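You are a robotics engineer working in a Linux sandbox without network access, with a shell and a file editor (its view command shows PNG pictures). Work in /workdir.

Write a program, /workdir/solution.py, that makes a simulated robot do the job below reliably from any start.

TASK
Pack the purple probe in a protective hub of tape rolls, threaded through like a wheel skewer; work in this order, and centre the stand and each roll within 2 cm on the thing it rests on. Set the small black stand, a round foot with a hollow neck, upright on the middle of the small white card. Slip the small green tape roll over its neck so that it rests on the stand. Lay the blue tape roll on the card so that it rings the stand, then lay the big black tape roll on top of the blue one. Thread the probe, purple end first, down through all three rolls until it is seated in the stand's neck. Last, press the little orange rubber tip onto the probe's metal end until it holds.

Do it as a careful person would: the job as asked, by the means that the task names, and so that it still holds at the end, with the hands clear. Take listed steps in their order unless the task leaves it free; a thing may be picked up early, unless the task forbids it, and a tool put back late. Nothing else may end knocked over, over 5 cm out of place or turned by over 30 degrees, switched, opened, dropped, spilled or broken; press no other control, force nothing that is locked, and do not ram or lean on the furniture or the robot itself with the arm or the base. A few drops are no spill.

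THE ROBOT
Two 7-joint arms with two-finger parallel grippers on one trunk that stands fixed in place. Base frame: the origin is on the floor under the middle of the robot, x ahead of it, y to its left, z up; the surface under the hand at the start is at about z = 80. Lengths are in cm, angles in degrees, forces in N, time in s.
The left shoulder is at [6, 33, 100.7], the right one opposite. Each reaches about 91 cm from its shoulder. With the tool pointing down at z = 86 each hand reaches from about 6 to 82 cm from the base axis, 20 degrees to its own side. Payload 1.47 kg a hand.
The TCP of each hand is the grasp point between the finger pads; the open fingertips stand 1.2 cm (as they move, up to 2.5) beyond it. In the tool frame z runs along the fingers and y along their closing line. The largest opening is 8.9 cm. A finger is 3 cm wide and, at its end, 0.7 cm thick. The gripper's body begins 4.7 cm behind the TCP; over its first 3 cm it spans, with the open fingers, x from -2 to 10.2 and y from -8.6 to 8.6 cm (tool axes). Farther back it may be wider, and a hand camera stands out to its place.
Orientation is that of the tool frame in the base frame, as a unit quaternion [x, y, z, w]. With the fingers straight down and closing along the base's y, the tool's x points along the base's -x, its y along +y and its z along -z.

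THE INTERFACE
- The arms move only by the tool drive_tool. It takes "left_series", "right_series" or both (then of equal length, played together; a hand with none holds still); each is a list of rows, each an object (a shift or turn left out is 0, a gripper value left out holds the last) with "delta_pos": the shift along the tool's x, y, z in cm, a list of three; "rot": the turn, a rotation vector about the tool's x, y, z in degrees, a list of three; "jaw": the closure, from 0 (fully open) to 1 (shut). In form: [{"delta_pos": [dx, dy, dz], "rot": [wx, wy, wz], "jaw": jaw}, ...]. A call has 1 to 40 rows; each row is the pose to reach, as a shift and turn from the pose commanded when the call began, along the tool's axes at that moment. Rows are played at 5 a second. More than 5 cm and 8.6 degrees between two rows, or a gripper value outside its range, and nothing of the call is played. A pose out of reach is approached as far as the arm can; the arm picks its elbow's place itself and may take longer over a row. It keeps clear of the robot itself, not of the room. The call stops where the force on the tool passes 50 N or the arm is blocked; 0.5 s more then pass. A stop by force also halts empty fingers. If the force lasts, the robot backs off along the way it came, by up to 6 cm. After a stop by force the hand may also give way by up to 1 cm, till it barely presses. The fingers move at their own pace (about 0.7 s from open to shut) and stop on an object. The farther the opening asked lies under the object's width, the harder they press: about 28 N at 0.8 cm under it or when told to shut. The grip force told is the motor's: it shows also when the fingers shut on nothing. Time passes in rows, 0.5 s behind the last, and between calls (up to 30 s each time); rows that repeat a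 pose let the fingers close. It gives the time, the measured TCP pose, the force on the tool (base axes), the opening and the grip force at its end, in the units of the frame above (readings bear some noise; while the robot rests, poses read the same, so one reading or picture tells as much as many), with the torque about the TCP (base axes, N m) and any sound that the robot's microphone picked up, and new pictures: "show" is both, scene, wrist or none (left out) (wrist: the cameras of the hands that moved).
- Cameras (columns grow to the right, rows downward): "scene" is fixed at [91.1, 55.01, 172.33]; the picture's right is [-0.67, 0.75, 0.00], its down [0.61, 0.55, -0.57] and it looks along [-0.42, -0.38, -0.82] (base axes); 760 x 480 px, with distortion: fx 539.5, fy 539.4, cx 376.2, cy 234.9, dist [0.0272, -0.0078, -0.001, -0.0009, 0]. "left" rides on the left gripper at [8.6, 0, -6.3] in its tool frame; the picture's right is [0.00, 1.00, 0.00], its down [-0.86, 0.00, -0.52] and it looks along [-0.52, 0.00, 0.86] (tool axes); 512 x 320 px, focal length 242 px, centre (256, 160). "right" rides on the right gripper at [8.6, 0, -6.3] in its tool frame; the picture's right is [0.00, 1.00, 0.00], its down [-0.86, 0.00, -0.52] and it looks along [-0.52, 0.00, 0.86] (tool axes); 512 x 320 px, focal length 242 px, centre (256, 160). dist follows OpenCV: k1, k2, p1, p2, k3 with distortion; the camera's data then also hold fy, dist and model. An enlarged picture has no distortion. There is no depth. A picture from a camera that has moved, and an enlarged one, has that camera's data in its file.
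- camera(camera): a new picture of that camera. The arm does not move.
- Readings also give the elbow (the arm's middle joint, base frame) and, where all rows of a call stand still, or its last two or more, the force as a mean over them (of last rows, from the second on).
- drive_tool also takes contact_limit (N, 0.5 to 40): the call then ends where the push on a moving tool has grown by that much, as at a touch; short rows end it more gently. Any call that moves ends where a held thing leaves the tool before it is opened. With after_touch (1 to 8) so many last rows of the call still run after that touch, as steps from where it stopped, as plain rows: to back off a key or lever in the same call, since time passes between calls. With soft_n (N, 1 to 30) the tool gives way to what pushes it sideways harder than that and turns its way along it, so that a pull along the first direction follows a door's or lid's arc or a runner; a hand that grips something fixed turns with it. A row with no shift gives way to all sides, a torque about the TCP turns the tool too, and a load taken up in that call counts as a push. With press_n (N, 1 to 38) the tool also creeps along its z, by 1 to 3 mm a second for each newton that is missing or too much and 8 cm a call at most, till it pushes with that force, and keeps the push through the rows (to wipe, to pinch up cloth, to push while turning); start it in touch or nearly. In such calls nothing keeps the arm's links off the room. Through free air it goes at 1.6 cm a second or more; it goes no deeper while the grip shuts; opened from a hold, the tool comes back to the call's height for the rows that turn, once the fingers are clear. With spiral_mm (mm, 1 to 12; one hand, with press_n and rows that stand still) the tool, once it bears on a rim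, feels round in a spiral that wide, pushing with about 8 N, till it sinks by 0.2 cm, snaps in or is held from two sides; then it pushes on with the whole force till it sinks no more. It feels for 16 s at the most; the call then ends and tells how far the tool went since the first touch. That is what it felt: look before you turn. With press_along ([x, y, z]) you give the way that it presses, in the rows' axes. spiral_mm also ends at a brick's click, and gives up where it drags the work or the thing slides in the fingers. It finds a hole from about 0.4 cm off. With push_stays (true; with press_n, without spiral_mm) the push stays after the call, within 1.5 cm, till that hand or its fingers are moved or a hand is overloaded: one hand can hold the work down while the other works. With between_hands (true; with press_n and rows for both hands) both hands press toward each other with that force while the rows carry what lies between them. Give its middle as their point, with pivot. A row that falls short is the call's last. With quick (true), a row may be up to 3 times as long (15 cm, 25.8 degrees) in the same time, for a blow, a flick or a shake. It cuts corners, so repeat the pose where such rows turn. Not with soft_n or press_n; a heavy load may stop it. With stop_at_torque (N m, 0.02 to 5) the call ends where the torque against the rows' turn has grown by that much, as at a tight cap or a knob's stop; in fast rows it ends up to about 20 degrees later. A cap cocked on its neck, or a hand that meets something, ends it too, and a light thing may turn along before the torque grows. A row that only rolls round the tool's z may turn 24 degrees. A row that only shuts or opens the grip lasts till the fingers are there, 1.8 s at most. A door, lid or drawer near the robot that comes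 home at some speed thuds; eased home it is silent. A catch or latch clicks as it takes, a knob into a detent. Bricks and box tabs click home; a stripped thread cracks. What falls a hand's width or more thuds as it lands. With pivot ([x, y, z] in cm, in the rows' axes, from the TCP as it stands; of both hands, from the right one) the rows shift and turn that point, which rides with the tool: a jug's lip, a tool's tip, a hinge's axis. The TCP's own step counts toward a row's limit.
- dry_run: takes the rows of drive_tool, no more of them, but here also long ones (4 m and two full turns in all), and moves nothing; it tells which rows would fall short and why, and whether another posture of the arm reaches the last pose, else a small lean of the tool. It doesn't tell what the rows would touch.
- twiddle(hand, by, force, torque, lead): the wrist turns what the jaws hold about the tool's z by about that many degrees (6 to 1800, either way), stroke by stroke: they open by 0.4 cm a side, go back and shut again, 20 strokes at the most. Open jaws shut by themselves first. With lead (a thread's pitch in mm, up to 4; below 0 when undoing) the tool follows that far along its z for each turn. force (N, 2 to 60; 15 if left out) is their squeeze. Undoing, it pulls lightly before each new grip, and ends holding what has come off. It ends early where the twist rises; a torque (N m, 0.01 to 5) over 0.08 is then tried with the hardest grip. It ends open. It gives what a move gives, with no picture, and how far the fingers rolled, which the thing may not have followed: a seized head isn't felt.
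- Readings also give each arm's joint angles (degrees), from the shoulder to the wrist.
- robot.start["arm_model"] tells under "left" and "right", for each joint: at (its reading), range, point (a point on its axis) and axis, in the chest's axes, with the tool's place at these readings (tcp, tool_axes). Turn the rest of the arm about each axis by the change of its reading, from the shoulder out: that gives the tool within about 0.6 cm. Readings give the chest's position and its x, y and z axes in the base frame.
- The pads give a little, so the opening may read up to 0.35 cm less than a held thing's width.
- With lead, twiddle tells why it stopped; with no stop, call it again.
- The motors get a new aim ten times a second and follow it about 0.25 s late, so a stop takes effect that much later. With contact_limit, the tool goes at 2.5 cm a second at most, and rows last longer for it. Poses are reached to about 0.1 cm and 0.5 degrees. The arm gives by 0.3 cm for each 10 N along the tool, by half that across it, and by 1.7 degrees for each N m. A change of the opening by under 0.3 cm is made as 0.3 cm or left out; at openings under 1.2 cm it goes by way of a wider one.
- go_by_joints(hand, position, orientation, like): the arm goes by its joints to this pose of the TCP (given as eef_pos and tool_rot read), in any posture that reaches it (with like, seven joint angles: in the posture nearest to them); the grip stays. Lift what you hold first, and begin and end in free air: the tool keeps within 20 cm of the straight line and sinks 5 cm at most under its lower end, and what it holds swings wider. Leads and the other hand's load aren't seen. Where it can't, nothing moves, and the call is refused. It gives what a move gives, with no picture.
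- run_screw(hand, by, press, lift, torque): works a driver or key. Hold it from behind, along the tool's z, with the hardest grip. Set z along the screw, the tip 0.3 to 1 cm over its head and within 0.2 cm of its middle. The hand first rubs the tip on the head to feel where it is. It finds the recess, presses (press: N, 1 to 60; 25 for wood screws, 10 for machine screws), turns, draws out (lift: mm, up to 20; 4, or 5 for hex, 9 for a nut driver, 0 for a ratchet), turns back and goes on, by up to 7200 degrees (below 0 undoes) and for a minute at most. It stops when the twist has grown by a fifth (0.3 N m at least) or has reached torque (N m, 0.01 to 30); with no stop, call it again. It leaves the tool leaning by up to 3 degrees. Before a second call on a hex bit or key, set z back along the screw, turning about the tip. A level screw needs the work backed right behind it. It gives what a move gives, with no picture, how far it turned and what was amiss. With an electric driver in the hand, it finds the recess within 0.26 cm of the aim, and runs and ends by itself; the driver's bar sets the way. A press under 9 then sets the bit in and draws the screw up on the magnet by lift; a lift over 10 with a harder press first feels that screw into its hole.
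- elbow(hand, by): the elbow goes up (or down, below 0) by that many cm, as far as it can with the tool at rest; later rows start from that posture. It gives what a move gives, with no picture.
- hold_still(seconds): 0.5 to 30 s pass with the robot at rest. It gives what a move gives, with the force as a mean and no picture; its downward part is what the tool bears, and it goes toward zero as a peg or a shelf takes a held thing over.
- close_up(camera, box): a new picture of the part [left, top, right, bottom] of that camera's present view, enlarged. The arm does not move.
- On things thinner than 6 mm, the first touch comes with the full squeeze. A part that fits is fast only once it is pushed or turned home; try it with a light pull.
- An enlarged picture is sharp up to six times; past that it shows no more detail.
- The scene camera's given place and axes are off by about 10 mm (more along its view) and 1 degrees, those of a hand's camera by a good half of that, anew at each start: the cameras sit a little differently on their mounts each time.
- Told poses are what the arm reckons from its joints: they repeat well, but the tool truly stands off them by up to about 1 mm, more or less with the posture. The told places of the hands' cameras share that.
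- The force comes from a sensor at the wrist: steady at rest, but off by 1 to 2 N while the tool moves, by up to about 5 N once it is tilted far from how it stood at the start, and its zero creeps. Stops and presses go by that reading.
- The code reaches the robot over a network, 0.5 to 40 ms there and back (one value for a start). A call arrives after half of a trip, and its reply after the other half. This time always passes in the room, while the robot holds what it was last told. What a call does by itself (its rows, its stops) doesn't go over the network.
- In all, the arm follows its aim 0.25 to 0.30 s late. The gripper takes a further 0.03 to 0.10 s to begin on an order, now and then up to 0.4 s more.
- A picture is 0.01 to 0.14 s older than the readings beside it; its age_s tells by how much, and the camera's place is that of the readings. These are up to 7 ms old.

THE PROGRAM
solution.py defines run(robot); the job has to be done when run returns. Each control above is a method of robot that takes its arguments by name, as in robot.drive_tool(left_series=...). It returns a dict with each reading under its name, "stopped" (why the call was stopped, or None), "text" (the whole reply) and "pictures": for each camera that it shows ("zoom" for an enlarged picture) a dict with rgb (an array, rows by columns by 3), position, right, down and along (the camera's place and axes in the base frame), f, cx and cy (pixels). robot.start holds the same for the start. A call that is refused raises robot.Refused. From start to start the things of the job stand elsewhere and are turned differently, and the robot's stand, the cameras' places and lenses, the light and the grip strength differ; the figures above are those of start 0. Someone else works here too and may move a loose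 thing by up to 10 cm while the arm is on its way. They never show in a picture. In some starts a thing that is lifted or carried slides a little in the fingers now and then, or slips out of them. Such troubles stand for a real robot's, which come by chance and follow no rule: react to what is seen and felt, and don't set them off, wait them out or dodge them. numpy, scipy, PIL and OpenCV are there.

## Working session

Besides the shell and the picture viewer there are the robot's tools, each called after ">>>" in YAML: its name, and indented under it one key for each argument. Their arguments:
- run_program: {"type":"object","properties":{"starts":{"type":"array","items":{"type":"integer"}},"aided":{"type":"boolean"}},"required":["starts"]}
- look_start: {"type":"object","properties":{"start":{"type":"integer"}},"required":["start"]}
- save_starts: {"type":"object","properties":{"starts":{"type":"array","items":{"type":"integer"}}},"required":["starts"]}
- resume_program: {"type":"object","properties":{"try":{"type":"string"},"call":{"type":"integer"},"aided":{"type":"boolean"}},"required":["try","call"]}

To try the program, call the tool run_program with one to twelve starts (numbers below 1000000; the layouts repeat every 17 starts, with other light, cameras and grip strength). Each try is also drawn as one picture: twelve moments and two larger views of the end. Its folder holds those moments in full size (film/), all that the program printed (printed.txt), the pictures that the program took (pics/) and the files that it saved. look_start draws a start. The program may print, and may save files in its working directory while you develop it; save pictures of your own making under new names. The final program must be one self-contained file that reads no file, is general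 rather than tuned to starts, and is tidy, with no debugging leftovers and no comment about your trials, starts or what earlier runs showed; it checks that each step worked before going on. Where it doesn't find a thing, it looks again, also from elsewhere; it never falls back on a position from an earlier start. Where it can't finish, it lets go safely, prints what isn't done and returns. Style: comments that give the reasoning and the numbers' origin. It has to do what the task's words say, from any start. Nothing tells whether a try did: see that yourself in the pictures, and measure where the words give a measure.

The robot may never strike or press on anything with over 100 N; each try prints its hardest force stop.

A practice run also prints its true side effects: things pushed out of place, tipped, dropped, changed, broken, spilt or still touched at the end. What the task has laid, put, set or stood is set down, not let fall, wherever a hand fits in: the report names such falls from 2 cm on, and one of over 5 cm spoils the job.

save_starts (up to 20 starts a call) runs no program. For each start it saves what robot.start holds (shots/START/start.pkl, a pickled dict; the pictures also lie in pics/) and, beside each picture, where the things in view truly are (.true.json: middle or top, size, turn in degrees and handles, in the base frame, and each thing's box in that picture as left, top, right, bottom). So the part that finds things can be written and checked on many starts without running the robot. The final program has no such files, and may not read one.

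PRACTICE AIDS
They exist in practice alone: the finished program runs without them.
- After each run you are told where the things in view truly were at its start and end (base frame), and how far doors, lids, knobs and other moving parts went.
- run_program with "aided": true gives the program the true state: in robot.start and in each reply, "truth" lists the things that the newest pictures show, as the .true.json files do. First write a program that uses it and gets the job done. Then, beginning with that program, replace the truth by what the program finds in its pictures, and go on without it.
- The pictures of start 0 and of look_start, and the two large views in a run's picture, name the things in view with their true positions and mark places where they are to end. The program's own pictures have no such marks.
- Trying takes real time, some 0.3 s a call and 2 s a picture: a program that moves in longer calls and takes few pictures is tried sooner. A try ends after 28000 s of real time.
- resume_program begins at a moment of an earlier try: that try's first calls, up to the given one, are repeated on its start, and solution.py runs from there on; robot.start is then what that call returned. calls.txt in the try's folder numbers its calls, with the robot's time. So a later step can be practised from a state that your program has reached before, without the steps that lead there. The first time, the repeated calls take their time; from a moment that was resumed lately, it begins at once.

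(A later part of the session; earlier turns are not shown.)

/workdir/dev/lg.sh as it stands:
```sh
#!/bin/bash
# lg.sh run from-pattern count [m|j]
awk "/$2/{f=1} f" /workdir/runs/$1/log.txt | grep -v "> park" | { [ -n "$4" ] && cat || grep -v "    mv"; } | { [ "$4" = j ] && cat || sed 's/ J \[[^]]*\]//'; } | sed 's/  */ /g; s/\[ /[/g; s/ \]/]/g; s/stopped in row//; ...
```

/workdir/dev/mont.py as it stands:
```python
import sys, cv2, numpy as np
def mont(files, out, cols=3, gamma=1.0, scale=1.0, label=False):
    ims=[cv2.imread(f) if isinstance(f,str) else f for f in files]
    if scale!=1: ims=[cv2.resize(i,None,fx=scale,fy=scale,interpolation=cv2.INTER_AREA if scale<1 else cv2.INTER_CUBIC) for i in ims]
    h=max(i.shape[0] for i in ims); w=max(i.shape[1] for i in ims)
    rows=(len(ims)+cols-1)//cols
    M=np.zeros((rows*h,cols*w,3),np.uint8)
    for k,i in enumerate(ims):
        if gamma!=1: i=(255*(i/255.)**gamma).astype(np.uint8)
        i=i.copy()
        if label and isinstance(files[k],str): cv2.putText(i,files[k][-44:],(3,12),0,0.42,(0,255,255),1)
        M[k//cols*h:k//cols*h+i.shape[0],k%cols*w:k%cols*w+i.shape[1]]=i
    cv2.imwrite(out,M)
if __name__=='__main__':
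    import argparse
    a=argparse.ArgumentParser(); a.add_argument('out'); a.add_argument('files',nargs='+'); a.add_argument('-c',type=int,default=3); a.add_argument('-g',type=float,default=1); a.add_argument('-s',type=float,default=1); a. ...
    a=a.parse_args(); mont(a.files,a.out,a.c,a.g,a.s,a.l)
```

```bash
cd /workdir; dev/lg.sh 018_start6 "pick probe" 90
```

```text
c130 > pick probe 
c130 > plan_grasp probe 
c130 grasp left [35.3 -14.63 83.02] -0.4745404518897516 [-0. -33. -0.] 11.0 3.0 cpu 0.3
c136 v52 confirm probe q 0.94 [40.76 -15.07 80.75] tilt 90.0 ERR [0.16 -0.07 -0.05] ttilt 90
c136 v52 confirm probe q 0.93 [40.76 -15.07 80.76] tilt 90.1 ERR [0.16 -0.07 -0.04] ttilt 90
c138 v53 confirm probe q 0.82 [40.78 -15.07 80.76] tilt 90.0 ERR [0.18 -0.07 -0.04] ttilt 90
c138 v53 confirm probe q 0.82 [40.63 -15.07 80.81] tilt 90.0 ERR [0.03 -0.07 0.01] ttilt 90
c138 > grab left probe 
c141 -> True
c141 > set_down left 
c141 > plan_yaw left 
c141 -> 60
c141 > inspect_support left stand 
c145 v54 confirm stand q 0.97 [44.34 -7.57 82.79] tilt 0.0 ERR [0.14 -0.07 -0.01] ttilt 0
c145 v54 confirm stand q 0.97 [44.43 -7.58 83.03] tilt 0.7 ERR [0.23 -0.08 0.23] ttilt 0
c147 v55 look_in_hand probe q 0.44 [44.29 -7.81 94.79] tilt 1.3 ERR [0.29 0.19 -0.21] ttilt 7
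c147 v55 look_in_hand probe q 0.44 [44.29 -7.81 94.79] tilt 1.3 ERR [0.29 0.19 -0.21] ttilt 7
c147 v55 look_in_hand probe q 0.52 [44.59 -7.18 94.63] tilt 2.1 ERR [0.59 0.82 -0.37] ttilt 7
c147 v55 look_in_hand probe q 0.60 [44.03 -8.22 95.09] tilt 9.7 ERR [0.03 -0.22 0.09] ttilt 7
c147 v55 look_in_hand probe q 0.47 [45.17 -6.13 94.7] tilt 21.1 ERR [1.17 1.87 -0.3] ttilt 7
c147 v55 look_in_hand probe q 0.18 [43.5 -8.9 95.39] tilt 23.2 ERR [-0.5 -0.9 0.39] ttilt 7
c147 v55 look_in_hand probe q 0.35 [44.32 -7.73 94.03] tilt 1.3 ERR [0.32 0.27 -0.97] ttilt 7
c147 v55 look_in_hand probe q 0.60 [44.8 -6.77 93.84] tilt 9.3 ERR [0.8 1.23 -1.16] ttilt 7
c147 v55 look_in_hand probe q 0.55 [43.96 -8.33 94.35] tilt 9.7 ERR [-0.04 -0.33 -0.65] ttilt 7
c147 v55 look_in_hand probe q 0.43 [44.99 -6.37 93.66] tilt 14.5 ERR [0.99 1.63 -1.34] ttilt 7
c147 v55 look_in_hand probe q 0.24 [43.55 -8.95 94.55] tilt 22.2 ERR [-0.45 -0.95 -0.45] ttilt 7
c147 v55 look_in_hand probe q 0.41 [44.58 -7.73 93.14] tilt 3.2 ERR [0.58 0.27 -1.86] ttilt 7
c147 v55 look_in_hand probe q 0.58 [44.82 -6.77 93.07] tilt 11.7 ERR [0.82 1.23 -1.93] ttilt 7
c147 v55 look_in_hand probe q 0.33 [43.67 -8.81 93.58] tilt 19.1 ERR [-0.33 -0.81 -1.42] ttilt 7
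c147 v55 look_in_hand probe q 0.60 [44.92 -6.54 92.9] tilt 15.0 ERR [0.92 1.46 -2.1] ttilt 7
c147 v55 look_in_hand probe q 0.25 [43.5 -9.09 93.82] tilt 22.6 ERR [-0.5 -1.09 -1.18] ttilt 7
c149 v56 look_in_hand probe q 0.68 [44.35 -7.59 95.27] tilt 0.9 ERR [-0.05 -0.19 0.57] ttilt 3
c149 v56 look_in_hand probe q 0.68 [44.35 -7.59 95.27] tilt 0.9 ERR [-0.05 -0.19 0.57] ttilt 3
c149 v56 look_in_hand probe q 0.63 [44.39 -7.54 94.73] tilt 0.5 ERR [-0.01 -0.14 0.03] ttilt 3
c149 v56 look_in_hand probe q 0.43 [44.03 -7.97 95.19] tilt 10.6 ERR [-0.37 -0.57 0.49] ttilt 3
c149 v56 look_in_hand probe q 0.79 [45.49 -5.73 94.58] tilt 21.4 ERR [1.09 1.67 -0.12] ttilt 3
c149 v56 look_in_hand probe q 0.46 [43.56 -8.99 95.33] tilt 20.7 ERR [-0.84 -1.59 0.63] ttilt 3
c149 v56 look_in_hand probe q 0.61 [44.39 -7.54 94.19] tilt 0.5 ERR [-0.01 -0.14 -0.51] ttilt 3
c149 v56 look_in_hand probe q 0.56 [44.4 -7.54 94.04] tilt 0.6 ERR [0. -0.14 -0.66] ttilt 3
c149 v56 look_in_hand probe q 0.61 [44.24 -7.96 94.26] tilt 9.1 ERR [-0.16 -0.56 -0.44] ttilt 3
c149 v56 look_in_hand probe q 0.74 [45.45 -5.75 93.92] tilt 22.0 ERR [1.05 1.65 -0.78] ttilt 3
c149 v56 look_in_hand probe q 0.49 [43.45 -9.14 94.65] tilt 22.7 ERR [-0.95 -1.74 -0.05] ttilt 3
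c149 v56 look_in_hand probe q 0.59 [44.4 -7.55 93.3] tilt 0.6 ERR [0. -0.15 -1.4] ttilt 3
c149 v56 look_in_hand probe q 0.63 [44.58 -7.44 92.81] tilt 4.7 ERR [0.18 -0.04 -1.89] ttilt 3
c149 v56 look_in_hand probe q 0.56 [44.18 -7.98 93.39] tilt 9.7 ERR [-0.22 -0.58 -1.31] ttilt 3
c149 v56 look_in_hand probe q 0.51 [45.17 -6.23 92.89] tilt 17.3 ERR [0.77 1.17 -1.81] ttilt 3
c149 v56 look_in_hand probe q 0.50 [43.32 -9.3 93.95] tilt 25.1 ERR [-1.08 -1.9 -0.75] ttilt 3
c151 v57 look_in_hand probe q 0.43 [44.39 -7.62 94.87] tilt 1.5 ERR [0.99 1.38 -0.63] ttilt 19
c151 v57 look_in_hand probe q 0.43 [44.39 -7.62 94.87] tilt 1.5 ERR [0.99 1.38 -0.63] ttilt 19
c151 v57 look_in_hand probe q 0.55 [44.86 -6.62 94.78] tilt 10.5 ERR [1.46 2.38 -0.72] ttilt 19
c151 v57 look_in_hand probe q 0.42 [44.03 -8.21 95.] tilt 15.4 ERR [0.63 0.79 -0.5] ttilt 19
c151 v57 look_in_hand probe q 0.79 [45.46 -5.68 95.01] tilt 22.1 ERR [2.06 3.32 -0.49] ttilt 19
c151 v57 look_in_hand probe q 0.28 [43.87 -8.49 95.18] tilt 16.7 ERR [0.47 0.51 -0.32] ttilt 19
c151 v57 look_in_hand probe q 0.37 [44.54 -7.26 93.9] tilt 2.0 ERR [1.14 1.74 -1.6] ttilt 19
c151 v57 look_in_hand probe q 0.71 [45.07 -6.38 94.01] tilt 10.9 ERR [1.67 2.62 -1.49] ttilt 19
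c151 v57 look_in_hand probe q 0.35 [44.23 -7.83 94.04] tilt 8.3 ERR [0.83 1.17 -1.46] ttilt 19
c151 v57 look_in_hand probe q 0.63 [45.35 -5.87 94.18] tilt 21.8 ERR [1.95 3.13 -1.32] ttilt 19
c151 v57 look_in_hand probe q 0.33 [43.82 -8.46 94.36] tilt 13.6 ERR [0.42 0.54 -1.14] ttilt 19
c151 v57 look_in_hand probe q 0.52 [44.64 -7.15 93.33] tilt 3.4 ERR [1.24 1.85 -2.17] ttilt 19
c151 v57 look_in_hand probe q 0.53 [44.98 -6.47 93.33] tilt 11.5 ERR [1.58 2.53 -2.17] ttilt 19
c151 v57 look_in_hand probe q 0.34 [44.1 -7.98 93.37] tilt 7.3 ERR [0.7 1.02 -2.13] ttilt 19
c151 v57 look_in_hand probe q 0.58 [45.14 -6.19 93.23] tilt 18.5 ERR [1.74 2.81 -2.27] ttilt 19
c151 v57 look_in_hand probe q 0.57 [43.64 -8.63 93.98] tilt 22.8 ERR [0.24 0.37 -1.52] ttilt 19
c153 v58 look_in_hand probe q 0.37 [44.27 -7.61 94.8] tilt 0.6 ERR [1.67 2.89 -1.9] ttilt 41
c153 v58 look_in_hand probe q 0.37 [44.27 -7.61 94.8] tilt 0.6 ERR [1.67 2.89 -1.9] ttilt 41
c153 v58 look_in_hand probe q 0.41 [44.68 -6.89 94.75] tilt 10.1 ERR [2.08 3.61 -1.95] ttilt 41
c153 v58 look_in_hand probe q 0.32 [43.8 -8.42 95.] tilt 10.7 ERR [1.2 2.08 -1.7] ttilt 41
c153 v58 look_in_hand probe q 0.40 [45.23 -5.99 94.98] tilt 20.8 ERR [2.63 4.51 -1.72] ttilt 41
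c153 v58 look_in_hand probe q 0.35 [43.47 -8.96 95.09] tilt 21.1 ERR [0.87 1.54 -1.61] ttilt 41
c153 v58 look_in_hand probe q 0.28 [44.31 -7.53 93.96] tilt 0.8 ERR [1.71 2.97 -2.74] ttilt 41
c153 v58 look_in_hand probe q 0.27 [44.72 -6.88 94.03] tilt 9.5 ERR [2.12 3.62 -2.67] ttilt 41
c153 v58 look_in_hand probe q 0.23 [43.88 -8.3 94.15] tilt 8.3 ERR [1.28 2.2 -2.55] ttilt 41
c153 v58 look_in_hand probe q 0.35 [45.25 -6. 94.15] tilt 20.6 ERR [2.65 4.5 -2.55] ttilt 41
c153 v58 look_in_hand probe q 0.33 [43.35 -9.08 94.36] tilt 23.1 ERR [0.75 1.42 -2.34] ttilt 41
c153 v58 look_in_hand probe q 0.21 [44.29 -7.59 93.25] tilt 0.5 ERR [1.69 2.91 -3.45] ttilt 41
c153 v58 look_in_hand probe q 0.24 [44.66 -6.95 93.36] tilt 11.3 ERR [2.06 3.55 -3.34] ttilt 41
c153 v58 look_in_hand probe q 0.20 [43.87 -8.24 93.37] tilt 8.0 ERR [1.27 2.26 -3.33] ttilt 41
c153 v58 look_in_hand probe q 0.25 [45.27 -5.85 93.5] tilt 20.8 ERR [2.67 4.65 -3.2] ttilt 41
c153 v58 look_in_hand probe q 0.28 [43.24 -9.22 93.72] tilt 22.0 ERR [0.64 1.28 -2.98] ttilt 41
c153 < set_down RAISED Setback('the probe is not to be made out in the fingers')
c153 > put_down left
c155 > release left
c157 > search probe
c159 > examine probe 
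c171 v67 examine probe q 0.57 [40.82 10.77 80.88] tilt 89.6 ERR [0.02 -0.13 0.08] ttilt 90
c171 v67 examine probe q 0.54 [42.71 13.98 80.85] tilt 90.0 ERR [1.91 3.08 0.05] ttilt 90
c171 v67 examine probe q 0.54 [42.71 13.98 80.86] tilt 90.1 ERR [1.91 3.08 0.06] ttilt 90
c171 -> False
c173 > examine probe 
c185 v76 examine probe q 0.59 [40.85 10.8 80.87] tilt 89.7 ERR [0.05 -0.1 0.07] ttilt 90
```

```bash
cd /workdir; dev/lg.sh 018_start1 "RAISED" 50; cat dev/show.py
```

```text
c55 < inspect_support RAISED Setback('the stand slipped out of the fingers')
c55 < set_down RAISED Setback('the stand slipped out of the fingers')
c55 > search stand
c59 > examine stand 
c66 v31 examine stand q 0.32 [63.32 28.63 83.19] tilt 35.8 ERR [9.32 30.33 0.49] ttilt 0
c66 v31 examine stand q 0.20 [63.05 27.1 83.01] tilt 25.9 ERR [9.05 28.8 0.31] ttilt 0
c66 v31 examine stand q 0.29 [63.55 26.25 83.19] tilt 28.2 ERR [9.55 27.95 0.49] ttilt 0
c66 -> False
c66 > examine stand 
c76 v35 examine stand q 0.45 [64.08 -31.94 83.91] tilt 23.3 ERR [10.08 -30.24 1.21] ttilt 0
c76 v35 examine stand q 0.41 [64.06 -31.6 84.] tilt 30.2 ERR [10.06 -29.9 1.3] ttilt 0
c76 v35 examine stand q 0.36 [64.08 -32.61 83.7] tilt 12.3 ERR [10.08 -30.91 1.] ttilt 0
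c76 -> False
c76 > examine stand 
c82 v38 examine stand q 0.37 [65.68 -27.51 86.31] tilt 30.8 ERR [11.68 -25.81 3.61] ttilt 0
c82 v38 examine stand q 0.38 [66.14 -27.62 87.7] tilt 36.3 ERR [12.14 -25.92 5.] ttilt 0
c82 v38 examine stand q 0.35 [66.72 -25.88 87.87] tilt 17.3 ERR [12.72 -24.18 5.17] ttilt 0
c82 -> False
c85 > examine stand 
c94 v43 examine stand q 0.00 [63.88 25.63 82.61] tilt 28.2 ERR [9.88 27.33 -0.09] ttilt 0
c94 v43 examine stand q 0.40 [63.99 27.26 83.11] tilt 9.4 ERR [9.99 28.96 0.41] ttilt 0
c94 v43 examine stand q 0.36 [64.51 25.31 84.87] tilt 43.3 ERR [10.51 27.01 2.17] ttilt 0
c94 -> False
c94 > examine stand 
c102 v46 examine stand q 0.69 [54.09 -1.47 82.75] tilt 0.6 ERR [0.09 0.23 0.05] ttilt 0
c102 v46 examine stand q 0.69 [54.09 -1.47 82.75] tilt 0.6 ERR [0.09 0.23 0.05] ttilt 0
c102 v46 examine stand q 0.68 [54.09 -1.47 82.75] tilt 0.6 ERR [0.09 0.23 0.05] ttilt 0
c102 -> True
c102 > pick stand 
c102 > plan_grasp stand 
c102 grasp right [54.09 -1.47 85.3] -45.000000000000014 [0. 0. 0.] 4.0 5.5 cpu 2.5
c105 v47 confirm stand q 0.93 [54.15 -1.56 82.74] tilt 0.0 ERR [0.15 0.14 0.04] ttilt 0
c105 v47 confirm stand q 0.91 [54.14 -1.55 82.75] tilt 0.2 ERR [0.14 0.15 0.05] ttilt 0
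c107 v48 confirm stand q 0.92 [54.17 -1.54 82.76] tilt 0.0 ERR [0.17 0.16 0.06] ttilt 0
c107 v48 confirm stand q 0.78 [54.31 -1.66 82.73] tilt 4.1 ERR [0.31 0.04 0.03] ttilt 0
c107 > grab right stand 
c110 -> True
c110 > set_down right 
c110 > plan_yaw right 
c110 -> 315
c110 > inspect_support right card 
c112 v49 confirm card q 1.00 [47.96 -10.28 80.01] tilt 0.0 ERR [0.16 0.12 0.01] ttilt 0
c112 v49 confirm card q 1.00 [47.99 -10.27 79.96] tilt 0.2 ERR [0.19 0.13 -0.04] ttilt 0
c115 > release right
c118 v50 confirm stand q 0.97 [48.09 -10.2 82.81] tilt 0.0 ERR [0.19 0.1 0.01] ttilt 0
c118 v50 confirm stand q 0.95 [48.1 -10.2 82.79] tilt 0.2 ERR [0.2 0.1 -0.01] ttilt 0
c118 > pick green roll 
c118 > plan_grasp green roll 
c118 grasp left [39.12 8.27 82.53] -253.41916151976375 [-0.01 0.01 0.] 1.65 8.9 cpu 1.3
c123 v51 confirm green roll q 1.00 [38.9 8.63 80.96] tilt 0.0 ERR [0. 0.03 0.06] ttilt 0
# show.py [-c cols] run:n[,n..] ...
from tools import *
a=sys.argv[1:]; cols=3
if a[0]=='-c': cols=int(a[1]); a=a[2:]
sheet([show(s.split(':')[0],int(n),None) for s in a for n in s.split(':')[1].split(',')],cols)
```

```bash
cd /workdir/dev; cat tools.py; python3 show.py -c 3 018_start6:53,55,56,57,64,65,66,67,76
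```

```text
import sys; sys.path.insert(0,'/workdir/dev')
from core import *
import pickle, json, glob
from mont import mont
NAMES=dict(zip(['card','stand','green roll','blue roll','black roll','probe','rubber tip'],['test log card','probe stand','insulating tape','masking tape','duct tape','touch probe','rubber tip']))
def truth_pose(th,T):
    t=T[NAMES[th.name]]; c=np.array(t['centre'],float)
    if th.name=='probe' and t['tilt']>60: R=swing(UP,-X)
    else: R=rot([0,0,t['yaw'] if th.name=='card' else 0])
    return Pose(c-R[:,2]*th.height/2,R)
def overlay(view,items,zoom=2,gamma=0.7,reach=0.1,crop=True):
    im=np.clip(view.rgb[:,:,::-1],0,255); im=(255*(im/255)**gamma).astype(np.uint8)
    allp=np.vstack([view.project(p.to_world(o.points)) for th,p in items for o in th.outlines])
    if crop:
        c=(allp.min(0)+allp.max(0))/2; h=max((allp.max(0)-allp.min(0)).max()*0.58,8); zoom=200/h
        M=np.array([[zoom,0,200-zoom*c[0]],[0,zoom,200-zoom*c[1]]]); size=(400,400)
    else:
        M=np.array([[zoom,0,0],[0,zoom,0.]]); size=tuple(int(v) for v in view.size*zoom)
    im=cv2.warpAffine(im,M,size,flags=cv2.INTER_CUBIC)
    for th,p in items:
        for o in th.outlines:
            pl,n=trace(view,p.to_world(o.points)); ok=view.shows(pl,th,p)&(p.to_local(pl)[:,2]>o.root)
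            for u,k in zip(view.project(pl)@M[:,:2].T+M[:,2],ok):
                if abs(u).max()<5000: cv2.circle(im,(int(u[0]*16),int(u[1]*16)),14,(0,255,255) if k else (0,0,255),-1,cv2.LINE_AA,4)
    return im
def label(im,*lines):
    for i,s in enumerate(lines): cv2.putText(im,s,(3,13+14*i),0,0.43,(0,0,0),3); cv2.putText(im,s,(3,13+14*i),0,0.43,(255,255,255),1)
    return im

def load_view(run,n):
    d=pickle.load(open('/workdir/runs/%s/v%03d.pkl'%(run,n),'rb'))
    R=d['pose'][1]
    pic=dict(rgb=d['rgb'],f=d['f'],cx=d['c'][0],cy=d['c'][1],position=d['pose'][0],right=R[:,0],down=R[:,1],along=R[:,2])
    bl=[(Solid(boxes=b,tubes=t),Pose(p,R_)) for b,t,p,R_ in d['blockers']]
    v=View(pic,d['gains'],Pose(),bl); v.T=d['T']; v.tool=Pose(*d['tool']); v.width=d['width']; v.n=n; v.arm=d['arm']
    return v
def own(v,things):
    """swap pickled solids for the things' own ones"""
    out=[]
    for s,p in v.blockers:
        for th in things:
            if len(s.boxes)==len(th.solid.boxes) and (not s.tubes and not th.solid.tubes or s.tubes and th.solid.tubes and abs(s.tubes[0][1]-th.solid.tubes[0][1])<(0.7 if th.name in('rubber tip','probe') else 0.05) and abs(s.tubes[0][3]-th.solid.tubes[0][3])<0.02): s=th.solid
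        out.append((s,p))
    v.blockers=out; return v
THINGS=make_things(); BY={t.name:t for t in THINGS}
def fits(run): return pickle.load(open('/workdir/runs/%s/fits.pkl'%run,'rb'))
def sheet(ims,cols,out='/workdir/pics/a.png'):
    h=max(i.shape[0] for i in ims); w=max(i.shape[1] for i in ims)
    M=np.zeros(((len(ims)+cols-1)//cols*h,cols*w,3),np.uint8)
    for k,i in enumerate(ims): M[k//cols*h:k//cols*h+i.shape[0],k%cols*w:k%cols*w+i.shape[1]]=i
    cv2.imwrite(out,M)
def show(run,n,k=0,crop=False,name=None):
    v=own(load_view(run,n),THINGS); f=[f for f in fits(run) if f['n']==n and name in(None,f['name'])]
    if not f: return label(np.ascontiguousarray((255*np.clip(v.rgb[:,:,::-1]/255,0,1)**.7).astype(np.uint8)),'%s v%d'%(run,n))
    f=max(f,key=lambda f:f['q']) if k is None else f[k]
    return label(overlay(v,[(BY[f['name']],Pose(*f['pose']))],zoom=1,crop=crop),'%s v%d %s q%.2f'%(run,n,f['who'],f['q']))
```

View /workdir/pics/a.png

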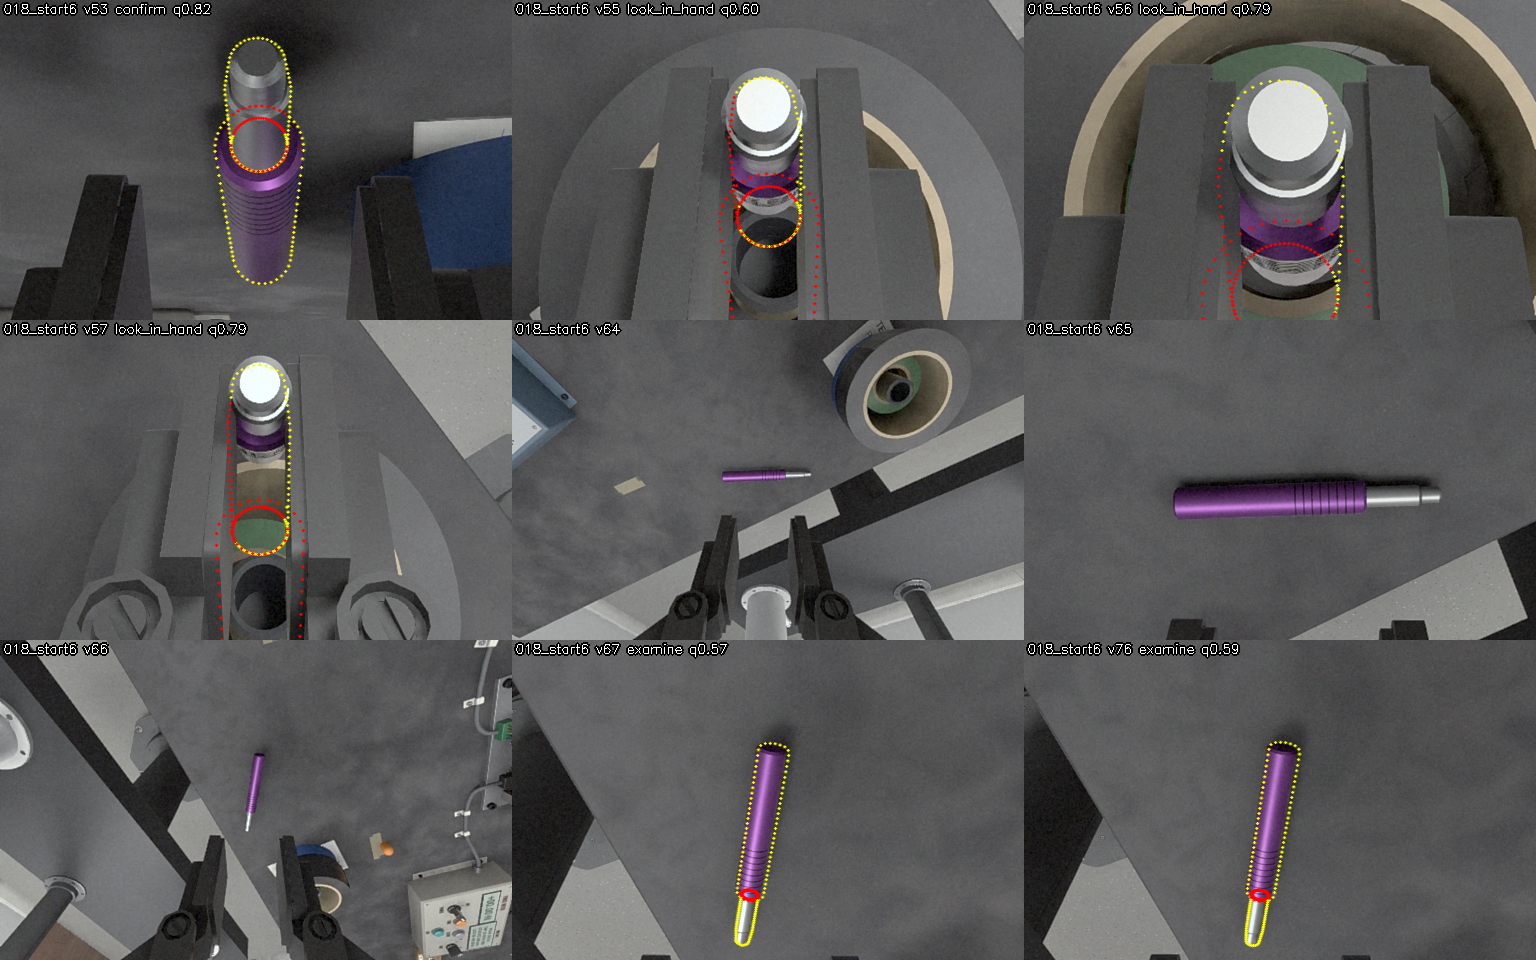

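```bash
cd /workdir/dev; ./lg.sh 018_start1 "pick stand" 32 m; python3 show.py -c 3 018_start1:27,28,39,44,45,46
```

```text
c44 > pick stand 
c44 > plan_grasp stand 
c44 grasp left [57.59 2.88 85.31] -246.1707457433908 [0.01 0.01 -0.] 4.0 5.5 cpu 2.3
c45 mv r 0 [29.96 -48.04 107.97] w 8.87 F [-0.2 -0.2 -0.3] 
c46 mv l 22 [57.45 2.83 94.88] w 8.87 F [0. -0.2 0.] 
c47 mv l 2 [57.45 2.86 94.87] w 5.47 F [0.3 -0.1 -0.1] 
c48 v26 confirm stand q 0.89 [57.29 3.05 82.74] tilt 0.0 ERR [-0.01 0.05 0.04] ttilt 0
c48 v26 confirm stand q 0.87 [57.29 3.05 82.73] tilt 0.1 ERR [-0.01 0.05 0.03] ttilt 0
c49 mv l 5 contact=5 [57.32 3.08 88.77] w 5.47 F [0.3 0. -0.1] 
c50 v27 confirm stand q 0.93 [57.28 3.04 82.74] tilt 0.0 ERR [-0.02 0.04 0.04] ttilt 0
c50 v27 confirm stand q 0.91 [57.28 3.04 82.75] tilt 0.0 ERR [-0.02 0.04 0.05] ttilt 0
c50 > grab left stand 
c51 mv l 14 contact=5 [57.24 2.96 85.29] w 5.47 F [0.2 0. -0.4] 
c52 mv l 2 [57.26 2.97 85.29] w 2.69 F [0. 0.1 -0.1] 
c53 mv l 3 [57.26 2.99 86.32] w 2.69 F [0.2 0.1 -4.2] 
c53 -> True
c53 > set_down left 
c53 > plan_yaw left 
c53 -> 120
c53 > inspect_support left card 
c54 mv l 7 [51.67 -4.55 91.26] w 0.0 F [0.2 0. -0.2]  7  the held thing left the tool
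c55 mv l 2 [51.66 -4.57 91.26] w 5.47 F [0.2 0. -0.1] 
c55 < inspect_support RAISED Setback('the stand slipped out of the fingers')
c55 < set_down RAISED Setback('the stand slipped out of the fingers')
c55 > search stand
c56 mv l 6 [51.62 -4.48 105.86] w 5.47 F [0.2 0.1 -0.4] 
c57 mv l 0 [29.97 47.98 108.04] w 5.47 F [0.3 0.1 0.] 
c58 mv r 19 [47.68 -4.41 108.21] w 8.87 F [-0.5 -0.6 -0.3] 
c59 > examine stand 
c60 mv r 0 [29.94 -48.04 107.95] w 8.87 F [-0.1 -0.4 -0.9] 
c61 mv l 16 [58.86 24.02 105.98] w 5.47 F [-0.3 0.8 0.] 
c63 mv l 15 [59.77 14.95 104.68] w 5.47 F [-0.1 0.6 0.1] 
```

View /workdir/pics/a.png

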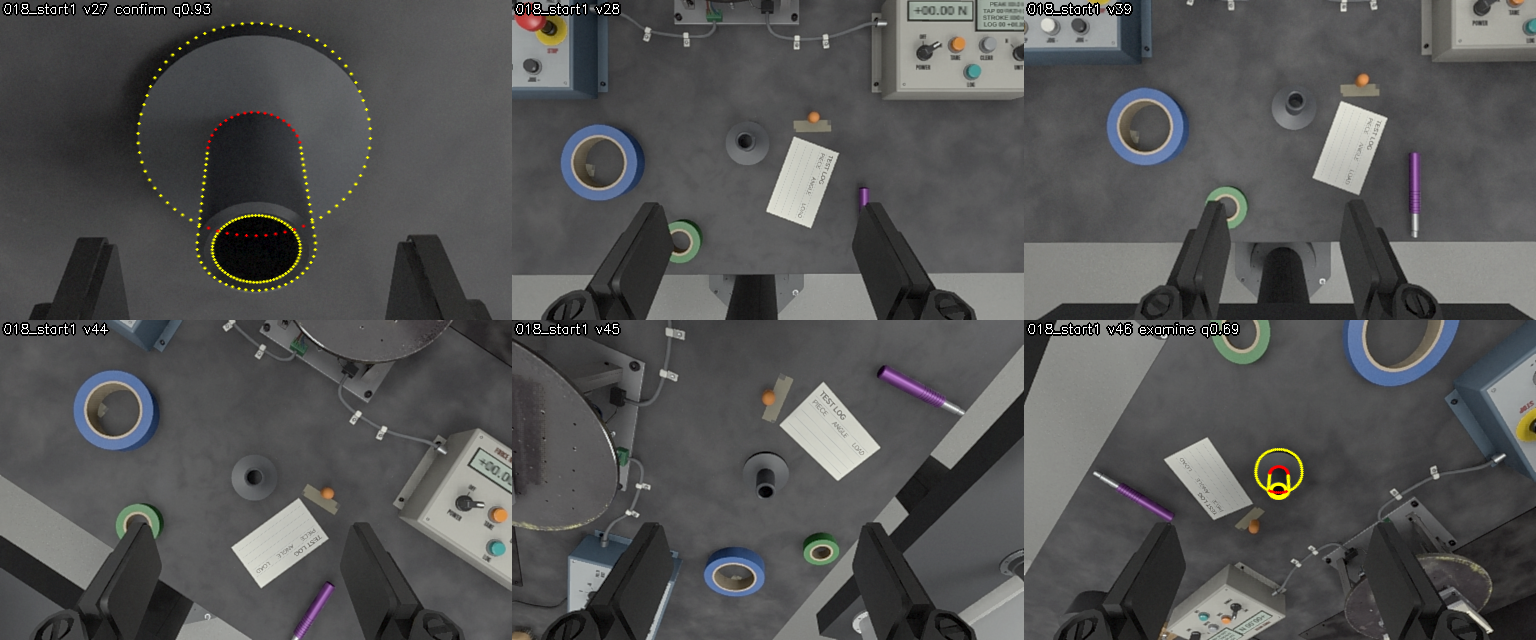

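```bash
cd /workdir/dev; for r in 018_start8 018_start12; do grep -B8 -A3 "left the tool" ../runs/$r/log.txt | sed 's/ J \[[^]]*\]//; s/  */ /g' | cut -c1-150; echo; done; ./lg.sh 018_start12 "search rubber" 24
```

```text
 193.9 c107 mv r 3 [ 49.28 -42.94 85.74] w 2.21 F [ 0. -0.3 -2.2] 
 193.9 c107 -> True
 193.9 c107 > set_down right 
 193.9 c107 > plan_yaw right 
 193.9 c107 -> 315
 193.9 c107 > inspect_support right blue roll 
 196.6 c108 mv l 5 [ 51.38 21.82 105.92] w 2.75 F [-0.4 1.2 -0.3] 
 198.3 c109 mv l 0 [ 29.99 48.08 107.96] w 2.75 F [-0.4 0.8 0.3] 
 200.9 c110 mv r 25 [ 50.99 -23.76 91. ] w 0.0 F [ 0.1 -0.1 -0.2] stopped in row 10 (right hand): the held thing left the tool; the commanded pose is 
 202.2 c111 mv r 2 [ 50.98 -23.77 90.99] w 4.25 F [-0.1 -0.1 -0.1] 
 202.2 c111 < inspect_support RAISED Setback('the black roll slipped out of the fingers')
 202.2 c111 < set_down RAISED Setback('the black roll slipped out of the fingers')

 261.8 c143 > grab right rubber tip 
 264.7 c144 mv r 11 contact=5 [67.97 -7.17 82.8 ] w 3.47 F [0.1 0. 0.2] 
 266.1 c145 mv r 2 [67.97 -7.17 82.8 ] w 1.51 F [ 0.2 0.1 -0.1] 
 267.3 c146 mv r 3 [68.01 -7.11 83.8 ] w 1.51 F [ 0.3 0.2 -0.2] 
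 267.3 c146 -> True
 267.3 c146 > press_on right 
 267.3 c146 > plan_yaw right 
 267.3 c146 -> 255
 269.5 c147 mv r 14 [60.11 1.56 92.08] w 0.0 F [-0.2 0. -0.2] stopped in row 8 (right hand): the held thing left the tool; the commanded pose is now t
 270.6 c148 mv r 2 [60.08 1.59 92.1 ] w 3.47 F [ 0.1 0. -0.1] 
 270.6 c148 < press_on RAISED Setback('the rubber tip slipped out of the fingers')
 270.6 c148 > search rubber tip

c148 > search rubber tip
c153 > examine rubber tip 
c163 v58 examine rubber tip q 0.97 [61.23 -0.13 80.85] tilt 95.5 ERR [0.03 -0.13 0.05] ttilt 90
c163 v58 examine rubber tip q 0.97 [61.24 -0.13 80.85] tilt 95.2 ERR [0.04 -0.13 0.05] ttilt 90
c163 v58 examine rubber tip q 0.99 [61.23 -0.13 80.86] tilt 95.4 ERR [0.03 -0.13 0.06] ttilt 90
c163 -> True
c163 > pick rubber tip 
c163 > plan_grasp rubber tip 
c163 grasp right [61.25 -0.48 83.35] -20.964899663933096 [-7.83 -30.26 0.] 0.8 3.5 cpu 0.2
c166 v59 confirm rubber tip q 1.00 [61.3 -0.2 80.85] tilt 95.4 ERR [0.1 -0.2 0.05] ttilt 90
c166 v59 confirm rubber tip q 1.00 [61.4 -0.21 80.75] tilt 89.9 ERR [0.2 -0.21 -0.05] ttilt 90
c168 v60 confirm rubber tip q 0.78 [61.37 -0.2 80.84] tilt 95.4 ERR [0.17 -0.2 0.04] ttilt 90
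c168 v60 confirm rubber tip q 1.00 [61.35 -0.19 80.82] tilt 90.1 ERR [0.15 -0.19 0.02] ttilt 90
c168 > grab right rubber tip 
c171 -> True
c171 > press_on right 
c171 > plan_yaw right 
c171 -> 315
c173 v61 look_in_hand rubber tip q 0.96 [50.12 12.41 97.11] tilt 1.7 ERR [0.02 -0.19 0.01] ttilt 1
c174 v62 sight_probe probe q 0.90 [50.03 12.68 87.3] tilt 0.1 ERR [0.03 -0.22 -0.] ttilt 0
c174 v62 sight_probe probe q 0.89 [50.03 12.68 87.3] tilt 0.1 ERR [0.03 -0.22 -0.] ttilt 0
c178 v63 look_in_hand rubber tip q 0.97 [50.09 12.76 93.83] tilt 0.1 ERR [0.09 -0.14 -0.07] ttilt 1
c179 > tip_holds right
c180 v64 sight_probe probe q 0.96 [50.11 12.72 87.3] tilt 0.0 ERR [0.11 -0.18 -0.] ttilt 0
```

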